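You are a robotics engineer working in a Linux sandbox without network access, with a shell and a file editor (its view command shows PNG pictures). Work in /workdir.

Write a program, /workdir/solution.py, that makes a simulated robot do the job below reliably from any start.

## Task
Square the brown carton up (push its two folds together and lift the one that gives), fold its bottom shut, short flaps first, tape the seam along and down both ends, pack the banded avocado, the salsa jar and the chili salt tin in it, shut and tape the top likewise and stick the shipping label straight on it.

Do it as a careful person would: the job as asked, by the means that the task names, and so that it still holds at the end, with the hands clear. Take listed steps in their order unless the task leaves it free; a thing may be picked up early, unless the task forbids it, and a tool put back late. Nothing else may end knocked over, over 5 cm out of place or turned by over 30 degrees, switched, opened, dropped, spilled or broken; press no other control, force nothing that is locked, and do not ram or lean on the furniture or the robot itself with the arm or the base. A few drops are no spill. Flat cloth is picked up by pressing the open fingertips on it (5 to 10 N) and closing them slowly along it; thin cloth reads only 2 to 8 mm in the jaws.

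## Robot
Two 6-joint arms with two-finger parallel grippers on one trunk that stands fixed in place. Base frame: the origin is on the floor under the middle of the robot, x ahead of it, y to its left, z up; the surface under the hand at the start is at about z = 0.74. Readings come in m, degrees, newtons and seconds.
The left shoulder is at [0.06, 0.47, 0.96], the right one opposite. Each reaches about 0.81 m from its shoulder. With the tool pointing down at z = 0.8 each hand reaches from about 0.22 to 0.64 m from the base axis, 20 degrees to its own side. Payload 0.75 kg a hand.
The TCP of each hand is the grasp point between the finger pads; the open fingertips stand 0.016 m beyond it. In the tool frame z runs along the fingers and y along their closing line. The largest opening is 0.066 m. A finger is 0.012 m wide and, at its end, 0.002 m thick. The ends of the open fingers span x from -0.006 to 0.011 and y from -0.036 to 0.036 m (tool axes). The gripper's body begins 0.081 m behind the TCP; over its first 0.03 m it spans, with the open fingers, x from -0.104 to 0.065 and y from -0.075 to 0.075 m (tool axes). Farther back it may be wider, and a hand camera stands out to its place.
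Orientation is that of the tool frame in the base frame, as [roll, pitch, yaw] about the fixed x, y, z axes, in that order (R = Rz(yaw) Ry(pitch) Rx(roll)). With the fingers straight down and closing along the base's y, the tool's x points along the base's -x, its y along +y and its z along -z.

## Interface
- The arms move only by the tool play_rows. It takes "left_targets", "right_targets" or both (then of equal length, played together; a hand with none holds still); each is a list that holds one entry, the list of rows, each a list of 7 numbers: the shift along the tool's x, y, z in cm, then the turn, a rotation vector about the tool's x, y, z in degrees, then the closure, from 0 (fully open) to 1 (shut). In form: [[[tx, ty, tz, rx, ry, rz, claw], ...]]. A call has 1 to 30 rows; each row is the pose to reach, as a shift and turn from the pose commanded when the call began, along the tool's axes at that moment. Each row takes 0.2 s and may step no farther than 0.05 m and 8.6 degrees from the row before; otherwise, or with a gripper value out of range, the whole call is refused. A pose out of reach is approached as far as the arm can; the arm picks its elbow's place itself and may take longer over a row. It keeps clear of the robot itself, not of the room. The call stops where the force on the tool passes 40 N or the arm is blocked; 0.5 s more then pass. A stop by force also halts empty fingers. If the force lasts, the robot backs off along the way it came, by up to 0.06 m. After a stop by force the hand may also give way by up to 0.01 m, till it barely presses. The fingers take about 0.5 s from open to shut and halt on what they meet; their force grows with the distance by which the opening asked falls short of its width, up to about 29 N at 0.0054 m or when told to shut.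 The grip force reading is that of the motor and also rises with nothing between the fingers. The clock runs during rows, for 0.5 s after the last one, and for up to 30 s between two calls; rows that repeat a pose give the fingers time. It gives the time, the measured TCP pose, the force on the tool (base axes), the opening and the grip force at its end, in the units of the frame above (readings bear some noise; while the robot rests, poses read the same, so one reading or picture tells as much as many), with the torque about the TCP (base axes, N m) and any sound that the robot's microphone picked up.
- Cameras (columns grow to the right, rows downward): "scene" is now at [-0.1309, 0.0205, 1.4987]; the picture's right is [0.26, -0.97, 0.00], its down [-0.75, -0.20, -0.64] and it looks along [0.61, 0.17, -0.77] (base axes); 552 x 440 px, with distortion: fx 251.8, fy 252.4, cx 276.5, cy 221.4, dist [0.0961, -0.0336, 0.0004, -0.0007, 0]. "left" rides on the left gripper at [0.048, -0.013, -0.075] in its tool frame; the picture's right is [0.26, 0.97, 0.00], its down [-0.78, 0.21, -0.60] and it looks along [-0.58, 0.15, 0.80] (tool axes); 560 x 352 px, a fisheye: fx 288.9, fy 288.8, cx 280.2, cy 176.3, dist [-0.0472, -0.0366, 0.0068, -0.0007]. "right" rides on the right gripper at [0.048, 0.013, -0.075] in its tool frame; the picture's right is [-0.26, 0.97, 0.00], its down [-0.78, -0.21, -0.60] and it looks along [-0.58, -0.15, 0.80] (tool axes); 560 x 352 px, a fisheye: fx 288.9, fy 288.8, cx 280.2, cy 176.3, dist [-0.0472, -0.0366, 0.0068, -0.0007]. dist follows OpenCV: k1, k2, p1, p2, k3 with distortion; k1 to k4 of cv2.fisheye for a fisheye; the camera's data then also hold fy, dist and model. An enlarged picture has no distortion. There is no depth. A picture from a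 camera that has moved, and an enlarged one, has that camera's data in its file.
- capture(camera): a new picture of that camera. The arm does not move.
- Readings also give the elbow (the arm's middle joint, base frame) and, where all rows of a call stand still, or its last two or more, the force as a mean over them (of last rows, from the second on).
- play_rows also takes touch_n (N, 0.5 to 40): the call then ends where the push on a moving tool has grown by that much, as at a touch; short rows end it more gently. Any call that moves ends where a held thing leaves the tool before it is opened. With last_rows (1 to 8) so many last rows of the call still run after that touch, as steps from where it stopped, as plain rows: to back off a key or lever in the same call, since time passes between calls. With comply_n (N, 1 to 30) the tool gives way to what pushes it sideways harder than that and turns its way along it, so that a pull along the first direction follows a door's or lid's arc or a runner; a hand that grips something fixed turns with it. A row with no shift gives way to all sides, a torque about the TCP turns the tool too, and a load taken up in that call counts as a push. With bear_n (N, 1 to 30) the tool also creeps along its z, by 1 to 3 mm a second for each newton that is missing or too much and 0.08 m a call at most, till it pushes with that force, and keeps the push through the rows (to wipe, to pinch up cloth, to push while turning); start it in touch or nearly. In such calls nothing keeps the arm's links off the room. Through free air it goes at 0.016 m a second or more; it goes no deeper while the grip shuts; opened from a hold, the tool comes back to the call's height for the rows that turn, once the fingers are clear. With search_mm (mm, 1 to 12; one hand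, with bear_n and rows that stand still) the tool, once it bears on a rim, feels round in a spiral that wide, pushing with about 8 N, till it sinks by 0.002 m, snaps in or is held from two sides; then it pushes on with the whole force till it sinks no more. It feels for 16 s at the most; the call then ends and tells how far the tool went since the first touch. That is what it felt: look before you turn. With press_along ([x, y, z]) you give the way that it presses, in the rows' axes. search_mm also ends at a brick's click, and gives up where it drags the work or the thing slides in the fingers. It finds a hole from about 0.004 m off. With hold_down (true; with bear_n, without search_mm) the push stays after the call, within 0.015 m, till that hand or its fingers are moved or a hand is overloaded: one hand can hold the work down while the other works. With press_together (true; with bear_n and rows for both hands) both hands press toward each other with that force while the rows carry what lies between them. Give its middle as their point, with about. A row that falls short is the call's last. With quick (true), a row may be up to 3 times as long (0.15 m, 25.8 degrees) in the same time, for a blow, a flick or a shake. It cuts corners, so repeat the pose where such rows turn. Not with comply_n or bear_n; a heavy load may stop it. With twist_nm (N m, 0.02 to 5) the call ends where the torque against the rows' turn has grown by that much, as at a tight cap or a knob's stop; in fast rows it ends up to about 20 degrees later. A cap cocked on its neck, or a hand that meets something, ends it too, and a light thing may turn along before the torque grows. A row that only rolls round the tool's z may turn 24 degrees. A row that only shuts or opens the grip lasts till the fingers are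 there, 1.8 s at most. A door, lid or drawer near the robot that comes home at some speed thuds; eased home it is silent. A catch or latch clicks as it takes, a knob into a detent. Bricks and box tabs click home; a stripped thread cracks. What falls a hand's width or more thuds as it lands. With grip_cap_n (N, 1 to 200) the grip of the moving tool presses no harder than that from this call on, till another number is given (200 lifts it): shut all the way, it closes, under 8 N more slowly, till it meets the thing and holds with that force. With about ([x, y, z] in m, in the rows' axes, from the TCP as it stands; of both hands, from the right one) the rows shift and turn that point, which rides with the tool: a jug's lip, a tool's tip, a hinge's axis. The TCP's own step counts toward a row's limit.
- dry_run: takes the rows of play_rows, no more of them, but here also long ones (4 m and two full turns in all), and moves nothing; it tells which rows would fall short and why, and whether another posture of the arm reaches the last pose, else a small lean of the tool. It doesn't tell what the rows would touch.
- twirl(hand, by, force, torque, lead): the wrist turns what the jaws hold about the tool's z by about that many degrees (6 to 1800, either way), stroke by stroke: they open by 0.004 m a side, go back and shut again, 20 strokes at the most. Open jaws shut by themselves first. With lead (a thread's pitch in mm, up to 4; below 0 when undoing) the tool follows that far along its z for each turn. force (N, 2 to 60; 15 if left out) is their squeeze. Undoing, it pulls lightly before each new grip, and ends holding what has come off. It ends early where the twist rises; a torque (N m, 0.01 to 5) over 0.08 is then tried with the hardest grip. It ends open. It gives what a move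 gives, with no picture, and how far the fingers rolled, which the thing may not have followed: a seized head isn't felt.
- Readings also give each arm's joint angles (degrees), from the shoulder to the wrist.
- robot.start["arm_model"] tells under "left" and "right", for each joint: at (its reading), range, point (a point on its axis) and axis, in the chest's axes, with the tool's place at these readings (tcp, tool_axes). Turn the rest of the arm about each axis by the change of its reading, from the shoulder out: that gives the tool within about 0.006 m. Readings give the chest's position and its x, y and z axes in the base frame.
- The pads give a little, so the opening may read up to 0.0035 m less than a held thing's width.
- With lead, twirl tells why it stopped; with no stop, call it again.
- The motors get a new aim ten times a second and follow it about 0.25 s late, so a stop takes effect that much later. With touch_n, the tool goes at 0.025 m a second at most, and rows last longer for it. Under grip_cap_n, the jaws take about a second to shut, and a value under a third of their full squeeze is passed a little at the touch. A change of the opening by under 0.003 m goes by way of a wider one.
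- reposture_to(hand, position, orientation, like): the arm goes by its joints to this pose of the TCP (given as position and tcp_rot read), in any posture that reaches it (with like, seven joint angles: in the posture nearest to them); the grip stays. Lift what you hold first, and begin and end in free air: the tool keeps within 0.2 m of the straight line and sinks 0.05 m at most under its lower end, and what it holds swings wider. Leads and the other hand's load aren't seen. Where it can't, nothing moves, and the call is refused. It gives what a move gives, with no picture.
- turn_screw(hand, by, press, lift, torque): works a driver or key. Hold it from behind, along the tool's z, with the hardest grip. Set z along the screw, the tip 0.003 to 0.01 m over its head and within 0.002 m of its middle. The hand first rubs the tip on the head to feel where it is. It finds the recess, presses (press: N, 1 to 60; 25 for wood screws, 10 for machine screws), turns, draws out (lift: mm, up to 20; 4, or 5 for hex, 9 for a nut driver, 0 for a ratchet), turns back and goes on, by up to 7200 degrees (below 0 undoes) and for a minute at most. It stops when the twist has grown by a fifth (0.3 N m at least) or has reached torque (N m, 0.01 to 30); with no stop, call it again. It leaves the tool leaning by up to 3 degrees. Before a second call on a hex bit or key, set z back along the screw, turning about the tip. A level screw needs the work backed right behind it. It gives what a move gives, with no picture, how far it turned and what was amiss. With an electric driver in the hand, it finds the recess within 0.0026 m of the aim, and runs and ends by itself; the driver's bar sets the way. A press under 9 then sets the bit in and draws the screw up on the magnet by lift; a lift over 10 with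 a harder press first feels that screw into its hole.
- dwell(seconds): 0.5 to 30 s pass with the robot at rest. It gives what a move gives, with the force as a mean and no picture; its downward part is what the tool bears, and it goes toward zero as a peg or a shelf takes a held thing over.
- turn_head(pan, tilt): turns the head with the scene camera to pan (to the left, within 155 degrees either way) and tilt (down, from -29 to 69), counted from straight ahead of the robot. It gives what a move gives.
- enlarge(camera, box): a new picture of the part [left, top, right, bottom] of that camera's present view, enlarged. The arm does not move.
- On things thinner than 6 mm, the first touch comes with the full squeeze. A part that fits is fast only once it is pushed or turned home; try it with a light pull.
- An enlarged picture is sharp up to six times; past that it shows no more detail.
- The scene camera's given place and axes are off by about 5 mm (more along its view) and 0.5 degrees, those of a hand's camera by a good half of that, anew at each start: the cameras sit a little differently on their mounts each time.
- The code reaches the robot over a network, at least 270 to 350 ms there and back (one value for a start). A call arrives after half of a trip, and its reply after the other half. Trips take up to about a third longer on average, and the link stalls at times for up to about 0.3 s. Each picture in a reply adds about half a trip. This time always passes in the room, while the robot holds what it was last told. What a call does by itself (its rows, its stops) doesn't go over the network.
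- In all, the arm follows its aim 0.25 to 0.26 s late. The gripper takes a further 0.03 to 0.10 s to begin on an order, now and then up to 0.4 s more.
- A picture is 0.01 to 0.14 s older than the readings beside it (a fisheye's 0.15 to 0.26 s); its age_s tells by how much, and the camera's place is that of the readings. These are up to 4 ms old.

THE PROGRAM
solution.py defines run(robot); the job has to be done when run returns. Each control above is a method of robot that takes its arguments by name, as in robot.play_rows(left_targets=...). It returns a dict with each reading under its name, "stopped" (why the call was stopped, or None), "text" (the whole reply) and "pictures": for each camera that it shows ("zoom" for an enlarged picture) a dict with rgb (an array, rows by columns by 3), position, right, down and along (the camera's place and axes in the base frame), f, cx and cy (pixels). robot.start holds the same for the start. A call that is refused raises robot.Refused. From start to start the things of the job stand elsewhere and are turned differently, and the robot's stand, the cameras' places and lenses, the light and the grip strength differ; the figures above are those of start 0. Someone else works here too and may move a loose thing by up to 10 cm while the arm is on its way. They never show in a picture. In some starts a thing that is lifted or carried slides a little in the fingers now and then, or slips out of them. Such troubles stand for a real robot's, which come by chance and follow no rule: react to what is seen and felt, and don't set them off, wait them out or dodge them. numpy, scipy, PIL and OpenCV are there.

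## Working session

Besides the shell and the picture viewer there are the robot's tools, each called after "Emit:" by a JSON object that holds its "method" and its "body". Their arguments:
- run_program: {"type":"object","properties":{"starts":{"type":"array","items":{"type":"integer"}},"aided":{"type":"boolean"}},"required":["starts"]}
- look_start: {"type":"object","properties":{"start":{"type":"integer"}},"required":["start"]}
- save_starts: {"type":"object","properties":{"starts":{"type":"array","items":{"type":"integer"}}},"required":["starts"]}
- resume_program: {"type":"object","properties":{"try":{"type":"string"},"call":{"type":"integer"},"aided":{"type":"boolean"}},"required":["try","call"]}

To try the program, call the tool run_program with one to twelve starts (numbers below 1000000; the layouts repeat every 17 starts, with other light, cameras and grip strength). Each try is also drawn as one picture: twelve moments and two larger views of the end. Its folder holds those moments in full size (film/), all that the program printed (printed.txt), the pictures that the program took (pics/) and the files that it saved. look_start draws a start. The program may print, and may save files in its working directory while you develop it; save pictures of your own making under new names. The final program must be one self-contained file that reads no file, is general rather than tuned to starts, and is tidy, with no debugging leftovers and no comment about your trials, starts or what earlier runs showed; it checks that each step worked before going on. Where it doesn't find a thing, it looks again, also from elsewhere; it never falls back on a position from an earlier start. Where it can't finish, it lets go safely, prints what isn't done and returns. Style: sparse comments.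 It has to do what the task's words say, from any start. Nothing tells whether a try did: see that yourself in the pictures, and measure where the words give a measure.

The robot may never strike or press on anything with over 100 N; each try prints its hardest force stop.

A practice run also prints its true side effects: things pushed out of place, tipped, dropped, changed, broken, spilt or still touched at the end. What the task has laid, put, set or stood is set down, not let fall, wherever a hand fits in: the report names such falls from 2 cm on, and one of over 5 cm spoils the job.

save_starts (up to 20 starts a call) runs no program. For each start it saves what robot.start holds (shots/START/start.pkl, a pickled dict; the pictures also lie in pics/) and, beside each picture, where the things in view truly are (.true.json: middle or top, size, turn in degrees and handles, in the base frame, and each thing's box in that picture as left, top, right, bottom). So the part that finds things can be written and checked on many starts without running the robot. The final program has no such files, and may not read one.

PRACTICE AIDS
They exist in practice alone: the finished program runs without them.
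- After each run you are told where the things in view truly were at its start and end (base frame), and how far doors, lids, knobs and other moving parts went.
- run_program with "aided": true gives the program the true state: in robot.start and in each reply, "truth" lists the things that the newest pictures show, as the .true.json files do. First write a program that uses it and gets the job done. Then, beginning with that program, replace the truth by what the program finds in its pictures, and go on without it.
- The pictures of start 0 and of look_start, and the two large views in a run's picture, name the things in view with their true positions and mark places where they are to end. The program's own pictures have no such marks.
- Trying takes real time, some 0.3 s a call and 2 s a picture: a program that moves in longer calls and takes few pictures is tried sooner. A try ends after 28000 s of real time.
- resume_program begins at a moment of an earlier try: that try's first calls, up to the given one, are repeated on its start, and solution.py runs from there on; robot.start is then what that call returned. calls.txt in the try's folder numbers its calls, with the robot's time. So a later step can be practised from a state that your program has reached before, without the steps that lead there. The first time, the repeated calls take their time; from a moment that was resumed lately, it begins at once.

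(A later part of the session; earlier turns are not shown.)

```bash
cd /workdir; cat src/75_goods.py src/dev.py dev/aid.py dev/gun0.py dev/box0.py mk.sh show.sh dry.py
```

```text
# ---------------------------------------------------------------- the goods

# rest: height of the thing's place over its floor; down: from there to the fingertips; slot: along, across, azimuth, tilt.
Grasp = namedtuple('Grasp', 'rest down width force mass slot')
GRASPS = {'tin': Grasp(0.032, 0.009, 0.048, 15, 0.06, (0.033, 0.029, 65, 25)),
          'avocado': Grasp(0.027, 0.002, 0.054, 9, 0.13, (-0.033, 0.029, 115, 25)),
          'jar': Grasp(0.066, 0.01, 0.044, 18, 0.15, (0.022, -0.032, -65, 15))}


def standing_ways(scene, name, place, yaw, tilt):
    """Ways down to a good at place on which the hand stays clear of the rest, each with its clearance in mm."""
    tip, blocks = place - Z * GRASPS[name].down, scene.obstacles(name)
    for azimuth in (yaw, yaw + 180) if name == 'avocado' else range(0, 360, 20):
        R = tool(azimuth, tilt)
        way = [at_tip(tip + Z * up, R)[:2] for up in (0.07, 0.035, 0)]
        room = 1000 * clearance(np.vstack([hand_points(*pose) for pose in way]), blocks)
        if room > 3:
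            yield room, way


def best_carry(scene, hand, name, tilt, targets, height):
    """The best way down to the good, up to height and on to one of the targets' ways, as (rating, pick, put)."""
    good, best = scene.things[name], (0, None, None)
    targets = [(room, put) for room, put in targets if ease(hand, put) > 4]
    for room, pick in standing_ways(scene, name, good.place, good.yaw, tilt) if targets else ():
        for space, put in targets if ease(hand, pick) > 4 else ():
            over = [within_reach(hand, vec(*p[:2], height), R) for p, R in (pick[0], put[0])]
            rating = min(room, space, ease(hand, pick[::-1] + over + put), 15) \
                - norm(rotvec(pick[0][1].T @ put[0][1])) / 100
            best = max(best, (rating, pick + over[:1], over[1:] + put), key=lambda option: option[0])
    return best


def packing_way(carton, name):
    """The hand enters in the middle between the short flaps and goes sideways only once it is past their edges."""
    grasp = GRASPS[name]
    along, across, azimuth, tilt = grasp.slot
    middle = FLAP * (sin(carton.flaps['near']) - sin(carton.flaps['far'])) / 2
    entry = carton.at(middle + 0.1 * sin(tilt) * cos(azimuth), across)
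    slot = carton.at(along, across) * vec(1, 1, 0) + Z * (TABLE + max(0.008 + grasp.rest - grasp.down, 0.036))
    R = tool(carton.yaw + azimuth, tilt)
    return [at_tip(tip, R)[:2] for tip in (entry + Z * 0.03, entry - Z * 0.016, slot)]


def plan_packing(scene, name):
    height = scene.carton.centre[2] + FLAP + 0.035 + GRASPS[name].rest
    return best_carry(scene, 'right', name, GRASPS[name].slot[3], [(15, packing_way(scene.carton, name))], height)


def plan_relay(scene, name):
    """The left hand's way with the good to a free spot from which the right hand can pack it."""
    good, tray, blocks = scene.things[name], scene.things['tray'].block(), scene.obstacles(name, 'tray')[:-1]
    front = (tray.centre - np.abs(tray.axes) @ tray.half)[0] + 0.035
    spots = lattice((1000 * front, 480), (-80, 160), (1000 * TRAY_FLOOR,) * 2)[::2]
    for spot in sorted(spots, key=lambda spot: norm(spot[:2] - vec(0.33, 0.03))):
        if rim_distance(tray, spot) < good.radius * 0.7 + 0.012 or clearance(spot, blocks) < good.radius + 0.012:
            continue
        place = vec(*spot[:2], scene.floor(spot) + GRASPS[name].rest)
        for yaw in (90, 70, 110, 50, 30) if name == 'avocado' else (0,):
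            trial = copy.copy(scene)
            trial.things = {**scene.things, name: copy.copy(good)}
            trial.things[name].place, trial.things[name].yaw = place, yaw
            for tilt in (25, 40, 52) if plan_packing(trial, name)[0] > 7 else ():
                plan = best_carry(scene, 'left', name, tilt, standing_ways(scene, name, place + Z * 0.001, yaw, tilt),
                                  TABLE + 0.1 + GRASPS[name].rest)
                if plan[0] > 5:
                    return plan, place
    raise Failed(f'there is no way to bring the {name} to the carton')


def rim_distance(tray, spot):
    return abs((np.abs((spot - tray.centre) @ tray.axes) - tray.half)[:2].max() + 0.005)


def pick_up(scene, hand, name, pick, put):
    """Tells whether the good has arrived over the place for it."""
    rig, grasp = scene.rig, GRASPS[name]
    rig.enter(hand, [(*pick[-1], JAWS)] + pick[:-1] + pick[-1:] + put)
    if scene.moved(name):
        return False
    rig.move(**{hand: pick[1]})
    rig.settle(hand)
    rig.move(**{hand: pick[2]}, step=0.007)
    rig.move(**{hand: (None, None, 0)}, rows=3, grip_cap_n=grasp.force)
    rig.move(**{hand: ()}, rows=5)
    rig.arms[hand].load = (grasp.mass, TIP)
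    if rig.holds(hand, grasp.width) and rig.move(**{hand: pick[1]}, step=0.008) \
            and rig.move(**{hand: pick[-1:] + put[:1]}, step=0.02, swing=5) and rig.holds(hand, grasp.width):
        return True
    if rig.holds(hand, grasp.width):
        rig.move(**{hand: pick[-1:] + pick[:-1]}, step=0.012)
    let_go(rig, hand, JAWS, [(rig.goal(hand)[0] + Z * 0.06,)])
    return False


def lower(rig, hand, put):
    """Tells whether the hand got all the way down."""
    rig.move(**{hand: put[:2]}, step=0.012)
    rig.settle(hand)
    return rig.move(**{hand: put[2:]}, step=0.006) and rig.lag(hand)[2] > -0.008


def let_go(rig, hand, gap, way):
    rig.arms[hand].load = (0, np.zeros(3))
    rig.move(**{hand: (None, None, gap)}, rows=4)
    rig.move(**{hand: way}, step=0.012, grip_cap_n=200)
    rig.rise(hand)


def relay(scene, name):
    (_, pick, put), place = plan_relay(scene, name)
    if pick_up(scene, 'left', name, pick, put):
        lower(scene.rig, 'left', put)
        let_go(scene.rig, 'left', JAWS, put[-2:0:-1])
        scene.things[name].place = place
    scene.rig.park('left')


def lower_into_carton(scene, name, top):
    rig = scene.rig
    for attempt in range(3):
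        put = packing_way(scene.measure(), name)
        put.insert(0, (vec(*put[0][0][:2], top), put[0][1]))
        if lower(rig, 'right', put) or attempt == 2:
            break
        rig.move(right=put[-2::-1], step=0.012)
    let_go(rig, 'right', min(JAWS, GRASPS[name].width + 0.012), put[-2::-1])


def pack(scene, name):
    for _ in range(6):
        scene.find(name)
        rating, pick, put = plan_packing(scene, name)
        if rating < 4:
            relay(scene, name)
        elif pick_up(scene, 'right', name, pick, put):
            lower_into_carton(scene, name, put[0][0][2])
            scene.things[name].place = None
            return
        else:
            scene.rig.park('right')
    raise Failed(f'the {name} could not be packed')

# ================= development only
import pickle, os, copy
np.set_printoptions(precision=4,suppress=True,linewidth=170)
LOG=open('log.txt','w') if os.environ.get('OFFLINE') is None else None
def fm(v,n=0,k=1): return '('+','.join('%.*f'%(n,x*k) for x in v)+')'
def mm(v): return fm(v,0,1000)
def log(*a): print(*a,file=LOG,flush=True)
DRY=False; TRUTH={}; SNAP=[]; MEM={}; NCALL=[0]
_call=Rig.call
def call(self,name,**args):
    r=_call(self,name,**args); NCALL[0]+=1
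    if 'truth' in r:
        [TRUTH.pop(k) for k in list(TRUTH) if 'carton' in k]; TRUTH.update({t['name']:t for t in r['truth']})
    t=[l[:220] for l in r['text'].split('\n') if l.strip() and not l.startswith(('left_','right_','time','chest','head','right joints','left joints')) and 'truth' not in l and not l.startswith('stops so far')]
    if t and name not in('enlarge','capture'): log('   #%d'%NCALL[0],*t[:3])
    if 'left_position' in r: pickle.dump((name,args,{k:v for k,v in r.items() if k not in('pictures',)},{h:(a.q,a.aim,a.drag,a.trim,a.push,a.offset) for h,a in self.arms.items()}),open('hist.pkl','ab'))
    return r
Rig.call=call
def mark(name,rig,eye,*more):
    "state for resuming after the call just made"
    st={k:v for k,v in rig.__dict__.items() if k!='robot'}; st['reply']={k:v for k,v in rig.reply.items() if k!='pictures'}; st['arms']={h:dict(a.__dict__) for h,a in rig.arms.items()}
    pickle.dump((st,eye.correction,eye.whole,[{k:v for k,v in m.__dict__.items() if k not in('rig','eye')} for m in more],NCALL[0],dict(TRUTH)),open('mark_%s.pkl'%name,'wb'))
    log('MARK',name,'call',NCALL[0],'t',rig.reply['time_s'])
def resume(robot,run,name):
    st,corr,whole,more,n,T=pickle.load(open('/workdir/runs/%s/mark_%s.pkl'%(run,name),'rb'))
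    rig=Rig.__new__(Rig); A={h:Arm(h) for h in HANDS}
    for h in HANDS: A[h].__dict__.update(st['arms'][h])
    rig.robot=robot; rig.ceiling=.84; rig.__dict__.update(st); rig.arms=A; eye=Eye.__new__(Eye); eye.rig=rig; eye.correction=corr; eye.whole=whole; NCALL[0]=n
    f='/workdir/runs/030_%s/D.pkl'%run.split('_')[1]
    if os.path.exists(f): TRUTH.update({k:v for k,v in pickle.load(open(f,'rb'))[1].items() if 'carton' not in k})
    TRUTH.update(T)
    return rig,eye,more
def tr(n): return TRUTH.get(n)
def angles():
    s=''
    for n,t in TRUTH.items():
        if n=='brown carton': s='C%s y%.0f t%.0f'%(mm(t['centre']),t['yaw'],t['tilt'])+s
        elif n.endswith('wall'):
            if 'w=' not in s: s+=' w=%.0f'%(180-t['now'] if 'back' in n else t['now'])
        elif n.endswith('flap') and abs(t['now'])>1.5: s+=' %s%s=%.0f'%(n.split()[2][0].replace('b','k'),n.split()[3][0],t['now'])
    return s
def brief(rig,tag='',hands=HANDS):
    log(tag,*[h[0]+mm(rig.tip(h))+'e'+mm(rig.pose(h)[0]-rig.goal(h)[0])+'F'+fm(rig.force(h)) for h in hands],angles())
def away(rig):
    rig.call('turn_head',pan=-100,tilt=-25); rig.call('capture',camera='scene')
def shot(eye,name,p,r=0.15):
    v=eye.look(np.array(p,float),r); cv2.imwrite('s_%s.png'%name,(255*(v.rgb[...,::-1]/255)**.75).astype(np.uint8)); return v
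def handshot(rig,h,name):
    p=rig.call('capture',camera=h)['pictures'][h]; cv2.imwrite('s_%s.png'%name,p['rgb'][...,::-1]); return p
def begin(robot):
    rig=Rig(robot)
    for h in HANDS: rig.reposture(h,*PARK[h])
    eye=Eye(rig); calibrate(rig,eye); log([a.offset.round(1) for a in rig.arms.values()],eye.correction); eye.look(vec(.42,-.12,.76),.5); mark('cal',rig,eye); return rig,eye
def guntrue(R0):
    t=tr('red tape gun'); c=vec(*t['centre']); h=vec(*t['handles'][0])-c
    def f(v):
        R=turn(v)@R0
        return np.r_[(R@vec(-0.093,-0.0175,0)-h)*1000,np.degrees(np.arccos(min(1,R[2,2])))-t['tilt'],v*.05]
    return c,turn(least_squares(f,np.zeros(3)).x)@R0
TN={'tray':'goods tray','avocado':'banded avocado','jar':'salsa jar','tin':'chili salt tin','label':'shipping label','tape gun':'red tape gun','flat carton':'brown carton'}
def smark(name,sc,**extra):
    mark(name,sc.rig,sc.eye); pickle.dump((sc.wood,{n:(t.place,t.yaw,t.height) for n,t in sc.things.items()},sc.carton and sc.carton.__dict__,extra),open('scene_%s.pkl'%name,'wb'))
def sresume(robot,run,name):
    rig,eye,_=resume(robot,run,name); f='/workdir/runs/%s/scene_%s.pkl'%(run,name)
    if not os.path.exists(f): sc=Scene(rig,eye); sc.survey(); return sc,rig,eye
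    sc=Scene.__new__(Scene); sc.rig,sc.eye,sc.things,sc.carton=rig,eye,known_things(),None
    sc.wood,T,C,extra=pickle.load(open(f,'rb')); MEM.update(extra)
    for n,t in sc.things.items(): t.place,t.yaw,t.height=T[n]
    if C: sc.carton=Carton(0,0,0); sc.carton.__dict__.update(C)
    return sc,rig,eye
def klog(k):
    l,r=tr('brown carton left wall'),tr('brown carton right wall'); e=''
    if l and r and not DRY:
        l,r=vec(*l['centre']),vec(*r['centre']); e='err%s y%+.1f'%(mm((k.block().centre*0+k.centre-(rz(k.yaw)@turn(X*90*k.lying))[:,2]*.051-(l+r)/2)[:2]),wrap(k.yaw-heading(r-l),180))
    log('  carton',mm(k.centre),'y%.1f s%.1f'%(k.yaw,k.skew),fm(list(k.flaps.values())),'%.2f'%k.score,e,'|',angles().partition(' t')[2][2:])
_measure=Scene.measure
def measure(self,*a,**k): c=_measure(self,*a,**k); klog(c); return c
Scene.measure=measure
def glog(tag,n,k=None):
    t=tr(TN[n]); log('  ',tag,n,'none' if not t else (mm(vec(*t['centre']) if k is None else (vec(*t['centre'])-k.centre*vec(1,1,0))@rz(k.yaw)),'y%.0f t%.0f'%(t['yaw'],t['tilt'])))
def gunlog(rig,gun,tag,k=None):
    p,R=rig.pose('right'); RG=R@gun.axes; x=(); f=(lambda P:mm(P)) if k is None else (lambda P:mm((P-k.centre-Z*CARD)@np.c_[k.u,k.n,Z]))
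    if tr('red tape gun') and not DRY:
        c,Rt=guntrue(RG); x=('true',f(c+Rt@ROLLER),'dR',fm(rotvec(RG.T@Rt)),'grip',mm(Rt.T@(p-c)))
    log(tag,'goal',f(rig.goal('right')[0]+rig.goal('right')[1]@gun.roller),'est',f(p+R@gun.roller),*x,'F',fm(rig.force('right')),'g%.1f'%(rig.gap('right')*1000),angles())
def gunfix(rig,gun):
    if DRY: return
    p,R=rig.pose('right'); c,Rt=guntrue(R@gun.axes); gun.seat(R.T@Rt,R.T@(c-p)); gun.carry(); log('   hold',fm(gun.axes.T[:,2],2),'beta %.0f'%np.degrees(np.arcsin(gun.axes.T[0,2])))
def savegun(gun,n='G'): pickle.dump((gun.axes,gun.origin),open(n+'.pkl','wb'))
def loadgun(rig,run,n='G'): g=Gun(rig); g.seat(*pickle.load(open('/workdir/runs/%s/%s.pkl'%(run,n),'rb'))); return g
def boxtrue(rig,eye,p):
    eye.look(vec(*p),.3)
    W=[tr('brown carton %s wall'%n) for n in('left','right','back')]
    log('  truth',*[(n[13:],t['centre'],t.get('pivot'),t.get('axis'),t.get('now')) for n,t in TRUTH.items() if n.startswith('brown carton') and 'pivot' in t and ('bottom' in n)])
def carry(rig,frames,B0,squeeze=6,**kw):
    c0,R0=B0; way={}
    for h,s in zip(HANDS,(1,-1)):
        p,R=rig.goal(h); way[h]=[(c+Rb@R0.T@(p-c0),Rb@R0.T@R,None,Rb[:,0]*s*squeeze) for c,Rb in frames]
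    return rig.move(**way,**kw)
def clampway(h,frames,point,floor=.82,angles=(0,15,30,45,60,75,90),verbose=0):
    s=1 if h=='left' else -1; c0,R0=frames[0]; u=R0[:,0]; out=[]
    for a in angles:
      for tilt in (50,60,70,80):
        for roll in (0,180):
            R=turn(u*a)@tool(heading(u*s),tilt,roll); g=at_tip(point,R)
            way=[(g[0]-s*u*.03+Z*.05,R)]+[(c+M@R0.T@(g[0]-c0),M@R0.T@R) for c,M in frames]
            low=min(hand_points(*w)[:len(HAND_BODY),2].min() for w in way)-floor
            q,m=posture(h,way); out.append((min(m,low*1000+5),m,low,a,tilt,roll,way))
    out.sort(key=lambda o:-o[0])
    if verbose: [print(h,fm(o[:2]),'%.3f'%o[2],o[3:6]) for o in out[:6]]
    return out[0][-1]
def truebox():
    "centre, axes (u,v,n) from the truth"
    g=lambda n:vec(*tr('brown carton '+n)['centre'])
    l,r=g('left wall'),g('right wall'); c=(l+r)/2; u=unit(r-l)
    v=unit(g('left wall')-vec(*tr('brown carton left bottom flap')['pivot'])) if tr('brown carton left bottom flap') else None
    return c,u,v
def tb(tag):
    try: c,u,v=truebox(); log('   ',tag,'c',mm(c),'u',fm(u,2),'v',fm(v,2),angles())
    except Exception as e: log('   ',tag,'no truth',e,angles())
#!/bin/bash
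cd /workdir; cat src/[0-9]*.py src/dev.py dev/gun0.py dev/box0.py dev/aid.py > tmp/sol.py; cat tmp/sol.py ${1:-dev/t.py} > solution.py; python3 -m py_compile solution.py && python3 dry.py $2
#!/bin/bash
# show.sh [cols] [scale] : log + montage of s_*.png of newest run
rm -f tmp/m.png
d=$(./last.sh); echo $d; cat $d/log.txt | cut -c1-${W:-230} | tail -${N:-60}; tail -5 $d/printed.txt | cut -c1-300
ls $d/s_*.png >/dev/null 2>&1 && python3 tmp/mont2.py ${1:-3} ${2:-0.8} $(ls -tr $d/s_*.png | sort)
"kinematic dry run of solution.py: ideal arms, truth frozen"
import os,sys,shutil; shutil.rmtree('/tmp/dry',ignore_errors=True); os.makedirs('/tmp/dry'); src=open('/workdir/solution.py').read(); os.chdir('/tmp/dry')
exec(compile(src,'/workdir/solution.py','exec'))
class Robot:
    class Refused(Exception): pass
def fake(self,name,**a):
    r=dict(self.reply); r.update(stopped=None,text=''); r.pop('truth',None); NCALL[0]+=1
    for h in HANDS:
        arm=self.arms[h]; T=a.get(h+'_targets')
        if T:
            last=np.zeros(7)
            for t in np.array(T[0]):
                if norm(t[:3]-last[:3])>5 or norm(rotvec(turn(last[3:6]).T@turn(t[3:6])))>8.6: log('!! STEP',h,NCALL[0],t-last)
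                last=t
            if not in_range(arm.q): log('!! RANGE',h,NCALL[0],arm.q)
        if T or a.get('hand')==h:
            q=arm.q-arm.offset; p,R,_=forward(h,q)
            r[h+'_position']=p; r[h+'_tcp_rot']=Rotation.from_matrix(R).as_euler('xyz',degrees=True); r[h+'_joint angles']=np.insert(q,2,0); r[h+'_finger_gap']=max(arm.jaws,.003)
    self.reply=r
    if name in('enlarge','capture'):
        d=dict(rgb=np.zeros((20,20,3),np.uint8),f=1,cx=0,cy=0,right=X,down=Y,along=Z,position=Z*2); return dict(r,pictures={k:d for k in('zoom','scene','left','right')})
    return r
_enter=Rig.enter
def enter(self,h,way):
    W=[self.raised(h,*way[0][:2])]+way; q,m=posture(h,W,self.arms[h].q); st=max(stretch(h,*w[:2]) for w in way)
    log('!!' if m<8 or st>.59 else '  ','enter',h,'margin %.0f stretch %.3f'%(m,st),'q',fm(q) if q is not None else None)
    if m<8:
        for w in W: q=inverse(h,*w[:2],q); log('!!     %.3f'%stretch(h,*w[:2]),fm(q) if q is not None else None)
    return _enter(self,h,way)
Rig.enter=enter
def look_for(self,name,near,reach):
    t=self.things[name]
    if t.place is None: T=tr(TN[name]); t.yaw=T['yaw']+90*(name=='label'); t.place=vec(*T['centre'][:2],t.height)+rz(t.yaw)[:,0]*{'avocado':-.0055,'flat carton':.07}.get(name,0)
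    return True
Scene.look_for=look_for; Carton.fit=lambda *a:None; wood_tone=lambda v:np.zeros(3); Rig.holds=lambda *a,**k:True
DRY=True; Rig.call=fake; Rig.feel=lambda *a,**k:True
try: run(Robot())
except Failed as e: print('FAILED',e)
finally: print(*[l for l in open('log.txt') if '!!' in l or len(sys.argv)>1][:40],'calls',NCALL[0])
```

Emit:
{"method": "run_program", "body": {"starts": [26,27,28,29,30,31,32,33], "aided": true}}

```text
start 26: the program ran to its end; ended at 72 s after 58 calls; force stops 0; side effects: none; picture: runs/072_start26/film.png
truly, at the start (base frame, m): brown carton middle [0.381, -0.194, 0.742], turned -82.0 degrees; banded avocado middle [0.297, 0.101, 0.772], turned -113.0 degrees; brown carton inside top [0.337, -0.2, 0.813], turned -82.0 degrees; salsa jar middle [0.382, 0.121, 0.778], turned -113.0 degrees; chili salt tin middle [0.347, 0.038, 0.761], turned -113.0 degrees; shipping label middle [0.504, 0.033, 0.815], turned -90.0 degrees; brown carton left wall middle [0.376, -0.164, 0.748], turned to 2.0 degrees (shut 90.0, open 0.0); brown carton left bottom flap middle [0.295, -0.176, 0.748], turned to 0.0 degrees (shut 90.0, open 0.0); brown carton front bottom flap middle [0.295, -0.206, 0.742], turned to 0.0 degrees (shut 90.0, open 0.0); brown carton back wall middle [0.401, -0.332, 0.751], turned to 178.0 degrees (shut 90.0, open 0.0); brown carton back bottom flap middle [0.315, -0.345, 0.751], turned to 0.0 degrees (shut 90.0, open 0.0); brown carton left top flap middle [0.458, -0.152, 0.748], turned to 0.0 degrees (shut 90.0, open 0.0); brown carton front top flap middle [0.466, -0.181, 0.742], turned to 0.0 degrees (shut 90.0, open 0.0); brown carton back top flap middle [0.486, -0.32, 0.751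], turned to 0.0 degrees (shut 90.0, open 0.0); goods tray middle [0.333, 0.093, 0.746], turned -113.0 degrees; red tape gun middle [0.421, -0.494, 0.769], turned 4.0 degrees
truly, at the end (base frame, m): brown carton middle [0.381, -0.194, 0.742], turned -82.0 degrees; banded avocado middle [0.297, 0.101, 0.772], turned -113.0 degrees; brown carton inside top [0.337, -0.2, 0.813], turned -82.0 degrees; salsa jar middle [0.382, 0.121, 0.778], turned -113.0 degrees; chili salt tin middle [0.347, 0.038, 0.761], turned -113.0 degrees; shipping label middle [0.504, 0.033, 0.815], turned -90.0 degrees; brown carton back bottom flap middle [0.315, -0.345, 0.751], turned to 0.0 degrees (shut 90.0, open 0.0); red tape gun middle [0.421, -0.494, 0.769], turned 4.0 degrees; brown carton back wall middle [0.401, -0.332, 0.751], turned to 178.0 degrees (shut 90.0, open 0.0); brown carton back top flap middle [0.486, -0.32, 0.751], turned to 0.0 degrees (shut 90.0, open 0.0); brown carton front bottom flap middle [0.295, -0.206, 0.742], turned to 0.0 degrees (shut 90.0, open 0.0); linen caddy middle [0.487, 0.62, 0.764], turned -90.0 degrees; brown carton left bottom flap middle [0.295, -0.176, 0.748], turned to 0.0 degrees (shut 90.0, open 0.0)
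truly, parts that move: brown carton left wall turns from 90 (shut) to 0 (open) degrees: 2 at the start, 2 to 2 on the way, 2 at the end; brown carton left bottom flap turns from 90 (shut) to 0 (open) degrees: 0 at the start, 0 to 0 on the way, 0 at the end; brown carton front bottom flap turns from 90 (shut) to 0 (open) degrees: 0 at the start, 0 to 0 on the way, 0 at the end; brown carton back wall turns from 90 (shut) to 0 (open) degrees: 178 at the start, 178 to 178 on the way, 178 at the end; brown carton back bottom flap turns from 90 (shut) to 0 (open) degrees: 0 at the start, 0 to 0 on the way, 0 at the end; brown carton left top flap turns from 90 (shut) to 0 (open) degrees: 0 at the start, 0 to 0 on the way, 0 at the end; brown carton front top flap turns from 90 (shut) to 0 (open) degrees: 0 at the start, 0 to 0 on the way, 0 at the end; brown carton back top flap turns from 90 (shut) to 0 (open) degrees: 0 at the start, 0 to 0 on the way, 0 at the end

start 27: the program ran to its end; ended at 71 s after 58 calls; force stops 0; side effects: none; picture: runs/072_start27/film.png
truly, at the start (base frame, m): brown carton middle [0.379, -0.23, 0.742], turned -97.0 degrees; banded avocado middle [0.312, 0.104, 0.772], turned -101.0 degrees; brown carton inside top [0.334, -0.224, 0.813], turned -97.0 degrees; salsa jar middle [0.391, 0.142, 0.778], turned -101.0 degrees; chili salt tin middle [0.374, 0.053, 0.761], turned -101.0 degrees; shipping label middle [0.53, 0.0, 0.815], turned -71.0 degrees; goods tray middle [0.349, 0.104, 0.746], turned -101.0 degrees; label feeder middle [0.555, 0.009, 0.777], turned -71.0 degrees; brown carton left bottom flap middle [0.301, -0.19, 0.748], turned to 0.0 degrees (shut 90.0, open 0.0); brown carton left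 wall middle [0.382, -0.2, 0.748], turned to 2.0 degrees (shut 90.0, open 0.0); brown carton back wall middle [0.361, -0.369, 0.751], turned to 178.0 degrees (shut 90.0, open 0.0); brown carton back top flap middle [0.446, -0.38, 0.751], turned to 0.0 degrees (shut 90.0, open 0.0); brown carton back bottom flap middle [0.275, -0.358, 0.751], turned to 0.0 degrees (shut 90.0, open 0.0); brown carton front bottom flap middle [0.293, -0.219, 0.742], turned to 0.0 degrees (shut 90.0, open 0.0); brown carton front top flap middle [0.464, -0.241, 0.742], turned to 0.0 degrees (shut 90.0, open 0.0); brown carton left top flap middle [0.464, -0.211, 0.748], turned to 0.0 degrees (shut 90.0, open 0.0)
truly, at the end (base frame, m): brown carton middle [0.379, -0.23, 0.742], turned -97.0 degrees; banded avocado middle [0.312, 0.104, 0.772], turned -101.0 degrees; brown carton inside top [0.334, -0.224, 0.813], turned -97.0 degrees; salsa jar middle [0.391, 0.142, 0.778], turned -101.0 degrees; chili salt tin middle [0.374, 0.053, 0.761], turned -101.0 degrees; shipping label middle [0.53, 0.0, 0.815], turned -71.0 degrees; brown carton back bottom flap middle [0.275, -0.358, 0.751], turned to 0.0 degrees (shut 90.0, open 0.0); brown carton back wall middle [0.361, -0.369, 0.751], turned to 178.0 degrees (shut 90.0, open 0.0); red tape gun middle [0.421, -0.6, 0.769], turned 24.0 degrees; brown carton back top flap middle [0.446, -0.38, 0.751], turned to 0.0 degrees (shut 90.0, open 0.0); linen caddy middle [0.487, 0.52, 0.764], turned -90.0 degrees; brown carton front bottom flap middle [0.293, -0.219, 0.742], turned to 0.0 degrees (shut 90.0, open 0.0); caddy knob middle [0.345, 0.737, 0.761], turned -90.0 degrees; brown carton left bottom flap middle [0.301, -0.19, 0.748], turned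 to 0.0 degrees (shut 90.0, open 0.0); brown carton left wall middle [0.382, -0.2, 0.748], turned to 2.0 degrees (shut 90.0, open 0.0); brown carton front top flap middle [0.464, -0.241, 0.742], turned to 0.0 degrees (shut 90.0, open 0.0)
truly, parts that move: brown carton left bottom flap turns from 90 (shut) to 0 (open) degrees: 0 at the start, 0 to 0 on the way, 0 at the end; brown carton left wall turns from 90 (shut) to 0 (open) degrees: 2 at the start, 2 to 2 on the way, 2 at the end; brown carton back wall turns from 90 (shut) to 0 (open) degrees: 178 at the start, 178 to 178 on the way, 178 at the end; brown carton back top flap turns from 90 (shut) to 0 (open) degrees: 0 at the start, 0 to 0 on the way, 0 at the end; brown carton back bottom flap turns from 90 (shut) to 0 (open) degrees: 0 at the start, 0 to 0 on the way, 0 at the end; brown carton front bottom flap turns from 90 (shut) to 0 (open) degrees: 0 at the start, 0 to 0 on the way, 0 at the end; brown carton front top flap turns from 90 (shut) to 0 (open) degrees: 0 at the start, 0 to 0 on the way, 0 at the end; brown carton left top flap turns from 90 (shut) to 0 (open) degrees: 0 at the start, 0 to 0 on the way, 0 at the end

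start 28: the program ran to its end; ended at 69 s after 58 calls; force stops 0; side effects: none; picture: runs/072_start28/film.png
truly, at the start (base frame, m): brown carton middle [0.363, -0.066, 0.742], turned -108.0 degrees; banded avocado middle [0.284, 0.246, 0.772], turned -88.0 degrees; brown carton inside top [0.321, -0.052, 0.813], turned -108.0 degrees; salsa jar middle [0.351, 0.301, 0.778], turned -88.0 degrees; chili salt tin middle [0.355, 0.211, 0.761], turned -88.0 degrees; shipping label middle [0.526, 0.154, 0.815], turned -79.0 degrees; brown carton left wall middle [0.372, -0.037, 0.748], turned to 2.0 degrees (shut 90.0, open 0.0); brown carton left bottom flap middle [0.294, -0.012, 0.748], turned to 0.0 degrees (shut 90.0, open 0.0); brown carton front bottom flap middle [0.281, -0.04, 0.742], turned to 0.0 degrees (shut 90.0, open 0.0); brown carton left top flap middle [0.451, -0.062, 0.748], turned to 0.0 degrees (shut 90.0, open 0.0); brown carton front top flap middle [0.446, -0.092, 0.742], turned to 0.0 degrees (shut 90.0, open 0.0); brown carton back wall middle [0.321, -0.199, 0.751], turned to 178.0 degrees (shut 90.0, open 0.0); brown carton back bottom flap middle [0.239, -0.173, 0.751], turned to 0.0 degrees (shut 90.0, open 0.0); brown carton back top flap middle [0.403, -0.225, 0.751], turned to 0.0 degrees (shut 90.0, open 0.0); goods tray middle [0.319, 0.255, 0.746], turned -88.0 degrees; label feeder middle [0.551, 0.159, 0.777], turned -79.0 degrees
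truly, at the end (base frame, m): brown carton middle [0.363, -0.066, 0.742], turned -108.0 degrees; banded avocado middle [0.284, 0.246, 0.772], turned -88.0 degrees; brown carton inside top [0.321, -0.052, 0.813], turned -108.0 degrees; salsa jar middle [0.351, 0.301, 0.778], turned -88.0 degrees; chili salt tin middle [0.355, 0.211, 0.761], turned -88.0 degrees; shipping label middle [0.526, 0.154, 0.815], turned -79.0 degrees; red tape gun middle [0.395, -0.406, 0.769], turned 26.0 degrees; goods tray middle [0.319, 0.255, 0.746], turned -88.0 degrees; brown carton right wall middle [0.312, -0.228, 0.744], turned to 2.0 degrees (shut 90.0, open 0.0); brown carton right top flap middle [0.391, -0.253, 0.744], turned to -0.0 degrees (shut 90.0, open 0.0); brown carton right bottom flap middle [0.233, -0.203, 0.744], turned to -0.0 degrees (shut 90.0, open 0.0); brown carton back wall middle [0.321, -0.199, 0.751], turned to 178.0 degrees (shut 90.0, open 0.0); brown carton back top flap middle [0.403, -0.225, 0.751], turned to 0.0 degrees (shut 90.0, open 0.0); brown carton back bottom flap middle [0.239, -0.173, 0.751], turned to 0.0 degrees (shut 90.0, open 0.0); linen caddy middle [0.487, 0.67, 0.764], turned -90.0 degrees
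truly, parts that move: brown carton left wall turns from 90 (shut) to 0 (open) degrees: 2 at the start, 2 to 2 on the way, 2 at the end; brown carton left bottom flap turns from 90 (shut) to 0 (open) degrees: 0 at the start, 0 to 0 on the way, 0 at the end; brown carton front bottom flap turns from 90 (shut) to 0 (open) degrees: 0 at the start, 0 to 0 on the way, 0 at the end; brown carton left top flap turns from 90 (shut) to 0 (open) degrees: 0 at the start, 0 to 0 on the way, 0 at the end; brown carton front top flap turns from 90 (shut) to 0 (open) degrees: 0 at the start, 0 to 0 on the way, 0 at the end; brown carton back wall turns from 90 (shut) to 0 (open) degrees: 178 at the start, 178 to 178 on the way, 178 at the end; brown carton back bottom flap turns from 90 (shut) to 0 (open) degrees: 0 at the start, 0 to 0 on the way, 0 at the end; brown carton back top flap turns from 90 (shut) to 0 (open) degrees: 0 at the start, 0 to 0 on the way, 0 at the end

start 29: the program ran to its end; ended at 71 s after 58 calls; force stops 0; side effects: none; picture: runs/072_start29/film.png
truly, at the start (base frame, m): banded avocado middle [0.349, 0.041, 0.772], turned 0.0 degrees; brown carton inside top [0.362, -0.115, 0.813], turned -90.0 degrees; salsa jar middle [0.297, 0.111, 0.778], turned 0.0 degrees; chili salt tin middle [0.387, 0.111, 0.761], turned 0.0 degrees; shipping label middle [0.543, 0.103, 0.815], turned -118.0 degrees; goods tray middle [0.342, 0.077, 0.746], turned 0.0 degrees; brown carton left bottom flap middle [0.325, -0.085, 0.748], turned to 0.0 degrees (shut 90.0, open 0.0); brown carton front bottom flap middle [0.321, -0.115, 0.742], turned to 0.0 degrees (shut 90.0, open 0.0); brown carton back bottom flap middle [0.321,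 -0.255, 0.751], turned to 0.0 degrees (shut 90.0, open 0.0); brown carton left wall middle [0.407, -0.085, 0.748], turned to 2.0 degrees (shut 90.0, open 0.0); brown carton back wall middle [0.407, -0.255, 0.751], turned to 178.0 degrees (shut 90.0, open 0.0); brown carton left top flap middle [0.489, -0.085, 0.748], turned to 0.0 degrees (shut 90.0, open 0.0); brown carton front top flap middle [0.493, -0.115, 0.742], turned to 0.0 degrees (shut 90.0, open 0.0); brown carton back top flap middle [0.493, -0.255, 0.751], turned to 0.0 degrees (shut 90.0, open 0.0); label feeder middle [0.566, 0.091, 0.777], turned -118.0 degrees
truly, at the end (base frame, m): banded avocado middle [0.349, 0.041, 0.772], turned 0.0 degrees; brown carton inside top [0.362, -0.115, 0.813], turned -90.0 degrees; salsa jar middle [0.297, 0.111, 0.778], turned 0.0 degrees; chili salt tin middle [0.387, 0.111, 0.761], turned 0.0 degrees; shipping label middle [0.543, 0.103, 0.815], turned -118.0 degrees; red tape gun middle [0.446, -0.469, 0.769], turned 0.0 degrees; brown carton back bottom flap middle [0.321, -0.255, 0.751], turned to 0.0 degrees (shut 90.0, open 0.0); brown carton back wall middle [0.407, -0.255, 0.751], turned to 178.0 degrees (shut 90.0, open 0.0); linen caddy middle [0.537, 0.62, 0.764], turned -90.0 degrees; brown carton back top flap middle [0.493, -0.255, 0.751], turned to 0.0 degrees (shut 90.0, open 0.0)
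truly, parts that move: brown carton left bottom flap turns from 90 (shut) to 0 (open) degrees: 0 at the start, 0 to 0 on the way, 0 at the end; brown carton front bottom flap turns from 90 (shut) to 0 (open) degrees: 0 at the start, 0 to 0 on the way, 0 at the end; brown carton back bottom flap turns from 90 (shut) to 0 (open) degrees: 0 at the start, 0 to 0 on the way, 0 at the end; brown carton left wall turns from 90 (shut) to 0 (open) degrees: 2 at the start, 2 to 2 on the way, 2 at the end; brown carton back wall turns from 90 (shut) to 0 (open) degrees: 178 at the start, 178 to 178 on the way, 178 at the end; brown carton left top flap turns from 90 (shut) to 0 (open) degrees: 0 at the start, 0 to 0 on the way, 0 at the end; brown carton front top flap turns from 90 (shut) to 0 (open) degrees: 0 at the start, 0 to 0 on the way, 0 at the end; brown carton back top flap turns from 90 (shut) to 0 (open) degrees: 0 at the start, 0 to 0 on the way, 0 at the end

start 30: the program ran to its end; ended at 70 s after 58 calls; force stops 0; side effects: none; picture: runs/072_start30/film.png
truly, at the start (base frame, m): brown carton middle [0.504, -0.156, 0.742], turned -67.0 degrees; banded avocado middle [0.39, 0.096, 0.772], turned -83.0 degrees; brown carton inside top [0.463, -0.173, 0.813], turned -67.0 degrees; salsa jar middle [0.453, 0.157, 0.778], turned -83.0 degrees; chili salt tin middle [0.464, 0.068, 0.761], turned -83.0 degrees; shipping label middle [0.588, 0.119, 0.815], turned -114.0 degrees; goods tray middle [0.425, 0.108, 0.746], turned -83.0 degrees; brown carton left bottom flap middle [0.416, -0.161, 0.748], turned to 0.0 degrees (shut 90.0, open 0.0); brown carton front bottom flap middle [0.425, -0.19, 0.742], turned to 0.0 degrees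 (shut 90.0, open 0.0); brown carton back bottom flap middle [0.48, -0.319, 0.751], turned to 0.0 degrees (shut 90.0, open 0.0); brown carton left wall middle [0.492, -0.128, 0.748], turned to 2.0 degrees (shut 90.0, open 0.0); brown carton back wall middle [0.559, -0.285, 0.751], turned to 178.0 degrees (shut 90.0, open 0.0); brown carton left top flap middle [0.568, -0.096, 0.748], turned to 0.0 degrees (shut 90.0, open 0.0); label feeder middle [0.611, 0.109, 0.777], turned -114.0 degrees; brown carton front top flap middle [0.584, -0.122, 0.742], turned to 0.0 degrees (shut 90.0, open 0.0); brown carton back top flap middle [0.638, -0.251, 0.751], turned to 0.0 degrees (shut 90.0, open 0.0)
truly, at the end (base frame, m): brown carton middle [0.504, -0.156, 0.742], turned -67.0 degrees; banded avocado middle [0.39, 0.096, 0.772], turned -83.0 degrees; brown carton inside top [0.463, -0.173, 0.813], turned -67.0 degrees; salsa jar middle [0.453, 0.157, 0.778], turned -83.0 degrees; chili salt tin middle [0.464, 0.068, 0.761], turned -83.0 degrees; shipping label middle [0.588, 0.119, 0.815], turned -114.0 degrees; red tape gun middle [0.519, -0.506, 0.769], turned 7.0 degrees; brown carton back bottom flap middle [0.48, -0.319, 0.751], turned to 0.0 degrees (shut 90.0, open 0.0)
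truly, parts that move: brown carton left bottom flap turns from 90 (shut) to 0 (open) degrees: 0 at the start, 0 to 0 on the way, 0 at the end; brown carton front bottom flap turns from 90 (shut) to 0 (open) degrees: 0 at the start, 0 to 0 on the way, 0 at the end; brown carton back bottom flap turns from 90 (shut) to 0 (open) degrees: 0 at the start, 0 to 0 on the way, 0 at the end; brown carton left wall turns from 90 (shut) to 0 (open) degrees: 2 at the start, 2 to 2 on the way, 2 at the end; brown carton back wall turns from 90 (shut) to 0 (open) degrees: 178 at the start, 178 to 178 on the way, 178 at the end; brown carton left top flap turns from 90 (shut) to 0 (open) degrees: 0 at the start, 0 to 0 on the way, 0 at the end; brown carton front top flap turns from 90 (shut) to 0 (open) degrees: 0 at the start, 0 to 0 on the way, 0 at the end; brown carton back top flap turns from 90 (shut) to 0 (open) degrees: 0 at the start, 0 to 0 on the way, 0 at the end

start 31: the program ran to its end; ended at 72 s after 58 calls; force stops 0; side effects: none; picture: runs/072_start31/film.png
truly, at the start (base frame, m): banded avocado middle [0.347, 0.306, 0.772], turned -95.0 degrees; brown carton inside top [0.434, -0.096, 0.813], turned 51.0 degrees; salsa jar middle [0.421, 0.352, 0.778], turned -95.0 degrees; chili salt tin middle [0.413, 0.262, 0.761], turned -95.0 degrees; shipping label middle [0.561, 0.207, 0.815], turned -98.0 degrees; brown carton left top flap middle [0.316, -0.04, 0.748], turned to 0.0 degrees (shut 90.0, open 0.0); brown carton left wall middle [0.38, -0.091, 0.748], turned to 2.0 degrees (shut 90.0, open 0.0); brown carton front top flap middle [0.331, -0.014, 0.742], turned to 0.0 degrees (shut 90.0, open 0.0); brown carton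 left bottom flap middle [0.444, -0.143, 0.748], turned to 0.0 degrees (shut 90.0, open 0.0); brown carton front bottom flap middle [0.466, -0.122, 0.742], turned to 0.0 degrees (shut 90.0, open 0.0); brown carton back wall middle [0.486, 0.041, 0.751], turned to 178.0 degrees (shut 90.0, open 0.0); brown carton back top flap middle [0.419, 0.095, 0.751], turned to 0.0 degrees (shut 90.0, open 0.0); brown carton back bottom flap middle [0.554, -0.013, 0.751], turned to 0.0 degrees (shut 90.0, open 0.0); red tape gun middle [0.443, -0.361, 0.769], turned 18.0 degrees; goods tray middle [0.383, 0.31, 0.746], turned -95.0 degrees; label feeder middle [0.587, 0.203, 0.777], turned -98.0 degrees
truly, at the end (base frame, m): brown carton middle [0.399, -0.068, 0.742], turned 51.0 degrees; banded avocado middle [0.347, 0.306, 0.772], turned -95.0 degrees; brown carton inside top [0.434, -0.096, 0.813], turned 51.0 degrees; salsa jar middle [0.421, 0.352, 0.778], turned -95.0 degrees; chili salt tin middle [0.413, 0.262, 0.761], turned -95.0 degrees; shipping label middle [0.561, 0.207, 0.815], turned -98.0 degrees; goods tray middle [0.383, 0.31, 0.746], turned -95.0 degrees; red tape gun middle [0.443, -0.361, 0.769], turned 18.0 degrees
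truly, parts that move: brown carton left top flap turns from 90 (shut) to 0 (open) degrees: 0 at the start, 0 to 0 on the way, 0 at the end; brown carton left wall turns from 90 (shut) to 0 (open) degrees: 2 at the start, 2 to 2 on the way, 2 at the end; brown carton front top flap turns from 90 (shut) to 0 (open) degrees: 0 at the start, 0 to 0 on the way, 0 at the end; brown carton left bottom flap turns from 90 (shut) to 0 (open) degrees: 0 at the start, 0 to 0 on the way, 0 at the end; brown carton front bottom flap turns from 90 (shut) to 0 (open) degrees: 0 at the start, 0 to 0 on the way, 0 at the end; brown carton back wall turns from 90 (shut) to 0 (open) degrees: 178 at the start, 178 to 178 on the way, 178 at the end; brown carton back top flap turns from 90 (shut) to 0 (open) degrees: 0 at the start, 0 to 0 on the way, 0 at the end; brown carton back bottom flap turns from 90 (shut) to 0 (open) degrees: 0 at the start, 0 to 0 on the way, 0 at the end

start 32: the program ran to its end; ended at 69 s after 58 calls; force stops 0; side effects: none; picture: runs/072_start32/film.png
truly, at the start (base frame, m): brown carton middle [0.384, -0.201, 0.742], turned -79.0 degrees; banded avocado middle [0.302, 0.099, 0.772], turned -99.0 degrees; brown carton inside top [0.34, -0.21, 0.813], turned -79.0 degrees; salsa jar middle [0.379, 0.14, 0.778], turned -99.0 degrees; chili salt tin middle [0.366, 0.051, 0.761], turned -99.0 degrees; shipping label middle [0.497, 0.01, 0.815], turned -85.0 degrees; goods tray middle [0.339, 0.101, 0.746], turned -99.0 degrees; label feeder middle [0.523, 0.012, 0.777], turned -85.0 degrees; brown carton left bottom flap middle [0.297, -0.188, 0.748], turned to 0.0 degrees (shut 90.0, open 0.0); brown carton left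 wall middle [0.378, -0.172, 0.748], turned to 2.0 degrees (shut 90.0, open 0.0); brown carton front bottom flap middle [0.299, -0.218, 0.742], turned to 0.0 degrees (shut 90.0, open 0.0); brown carton left top flap middle [0.459, -0.155, 0.748], turned to 0.0 degrees (shut 90.0, open 0.0); brown carton front top flap middle [0.469, -0.184, 0.742], turned to 0.0 degrees (shut 90.0, open 0.0); brown carton back bottom flap middle [0.327, -0.355, 0.751], turned to 0.0 degrees (shut 90.0, open 0.0); brown carton back wall middle [0.412, -0.338, 0.751], turned to 178.0 degrees (shut 90.0, open 0.0); brown carton back top flap middle [0.496, -0.321, 0.751], turned to 0.0 degrees (shut 90.0, open 0.0)
truly, at the end (base frame, m): brown carton middle [0.384, -0.201, 0.742], turned -79.0 degrees; banded avocado middle [0.302, 0.099, 0.772], turned -99.0 degrees; brown carton inside top [0.34, -0.21, 0.813], turned -79.0 degrees; salsa jar middle [0.379, 0.14, 0.778], turned -99.0 degrees; chili salt tin middle [0.366, 0.051, 0.761], turned -99.0 degrees; shipping label middle [0.497, 0.01, 0.815], turned -85.0 degrees; brown carton back bottom flap middle [0.327, -0.355, 0.751], turned to 0.0 degrees (shut 90.0, open 0.0); red tape gun middle [0.421, -0.516, 0.769], turned 25.0 degrees; brown carton back wall middle [0.412, -0.338, 0.751], turned to 178.0 degrees (shut 90.0, open 0.0); linen caddy middle [0.487, 0.57, 0.764], turned -90.0 degrees; brown carton front bottom flap middle [0.299, -0.218, 0.742], turned to 0.0 degrees (shut 90.0, open 0.0); brown carton back top flap middle [0.496, -0.321, 0.751], turned to 0.0 degrees (shut 90.0, open 0.0); brown carton left bottom flap middle [0.297, -0.188, 0.748], turned to 0.0 degrees (shut 90.0, open 0.0); caddy knob middle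 [0.345, 0.787, 0.761], turned -90.0 degrees; brown carton left wall middle [0.378, -0.172, 0.748], turned to 2.0 degrees (shut 90.0, open 0.0)
truly, parts that move: brown carton left bottom flap turns from 90 (shut) to 0 (open) degrees: 0 at the start, 0 to 0 on the way, 0 at the end; brown carton left wall turns from 90 (shut) to 0 (open) degrees: 2 at the start, 2 to 2 on the way, 2 at the end; brown carton front bottom flap turns from 90 (shut) to 0 (open) degrees: 0 at the start, 0 to 0 on the way, 0 at the end; brown carton left top flap turns from 90 (shut) to 0 (open) degrees: 0 at the start, 0 to 0 on the way, 0 at the end; brown carton front top flap turns from 90 (shut) to 0 (open) degrees: 0 at the start, 0 to 0 on the way, 0 at the end; brown carton back bottom flap turns from 90 (shut) to 0 (open) degrees: 0 at the start, 0 to 0 on the way, 0 at the end; brown carton back wall turns from 90 (shut) to 0 (open) degrees: 178 at the start, 178 to 178 on the way, 178 at the end; brown carton back top flap turns from 90 (shut) to 0 (open) degrees: 0 at the start, 0 to 0 on the way, 0 at the end

start 33: the program ran to its end; ended at 67 s after 58 calls; force stops 0; side effects: none; picture: runs/072_start33/film.png
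truly, at the start (base frame, m): brown carton middle [0.373, -0.205, 0.742], turned -100.0 degrees; banded avocado middle [0.467, 0.186, 0.772], turned 179.0 degrees; brown carton inside top [0.329, -0.197, 0.813], turned -100.0 degrees; salsa jar middle [0.517, 0.115, 0.778], turned 179.0 degrees; chili salt tin middle [0.427, 0.117, 0.761], turned 179.0 degrees; shipping label middle [0.536, -0.019, 0.815], turned -117.0 degrees; goods tray middle [0.473, 0.15, 0.746], turned 179.0 degrees; label feeder middle [0.559, -0.03, 0.777], turned -117.0 degrees; brown carton left bottom flap middle [0.296, -0.161, 0.748], turned to 0.0 degrees (shut 90.0, open 0.0); brown carton left wall middle [0.378, -0.175, 0.748], turned to 2.0 degrees (shut 90.0, open 0.0); brown carton front bottom flap middle [0.287, -0.19, 0.742], turned to 0.0 degrees (shut 90.0, open 0.0); brown carton left top flap middle [0.459, -0.189, 0.748], turned to 0.0 degrees (shut 90.0, open 0.0); brown carton back bottom flap middle [0.264, -0.328, 0.751], turned to 0.0 degrees (shut 90.0, open 0.0); brown carton back wall middle [0.349, -0.342, 0.751], turned to 178.0 degrees (shut 90.0, open 0.0); brown carton front top flap middle [0.458, -0.219, 0.742], turned to 0.0 degrees (shut 90.0, open 0.0); brown carton back top flap middle [0.434, -0.357, 0.751], turned to 0.0 degrees (shut 90.0, open 0.0)
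truly, at the end (base frame, m): brown carton middle [0.373, -0.205, 0.742], turned -100.0 degrees; banded avocado middle [0.467, 0.186, 0.772], turned 179.0 degrees; brown carton inside top [0.329, -0.197, 0.813], turned -100.0 degrees; salsa jar middle [0.517, 0.115, 0.778], turned 179.0 degrees; chili salt tin middle [0.427, 0.117, 0.761], turned 179.0 degrees; shipping label middle [0.536, -0.019, 0.815], turned -117.0 degrees; brown carton back bottom flap middle [0.264, -0.328, 0.751], turned to 0.0 degrees (shut 90.0, open 0.0); brown carton back wall middle [0.349, -0.342, 0.751], turned to 178.0 degrees (shut 90.0, open 0.0); red tape gun middle [0.426, -0.591, 0.769], turned 14.0 degrees; brown carton back top flap middle [0.434, -0.357, 0.751], turned to 0.0 degrees (shut 90.0, open 0.0); linen caddy middle [0.537, 0.52, 0.764], turned -90.0 degrees; brown carton front bottom flap middle [0.287, -0.19, 0.742], turned to 0.0 degrees (shut 90.0, open 0.0); caddy knob middle [0.395, 0.737, 0.761], turned -90.0 degrees; brown carton left bottom flap middle [0.296, -0.161, 0.748], turned to 0.0 degrees (shut 90.0, open 0.0); brown carton left wall middle [0.378, -0.175, 0.748], turned to 2.0 degrees (shut 90.0, open 0.0)
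truly, parts that move: brown carton left bottom flap turns from 90 (shut) to 0 (open) degrees: 0 at the start, 0 to 0 on the way, 0 at the end; brown carton left wall turns from 90 (shut) to 0 (open) degrees: 2 at the start, 2 to 2 on the way, 2 at the end; brown carton front bottom flap turns from 90 (shut) to 0 (open) degrees: 0 at the start, 0 to 0 on the way, 0 at the end; brown carton left top flap turns from 90 (shut) to 0 (open) degrees: 0 at the start, 0 to 0 on the way, 0 at the end; brown carton back bottom flap turns from 90 (shut) to 0 (open) degrees: 0 at the start, 0 to 0 on the way, 0 at the end; brown carton back wall turns from 90 (shut) to 0 (open) degrees: 178 at the start, 178 to 178 on the way, 178 at the end; brown carton front top flap turns from 90 (shut) to 0 (open) degrees: 0 at the start, 0 to 0 on the way, 0 at the end; brown carton back top flap turns from 90 (shut) to 0 (open) degrees: 0 at the start, 0 to 0 on the way, 0 at the end
```

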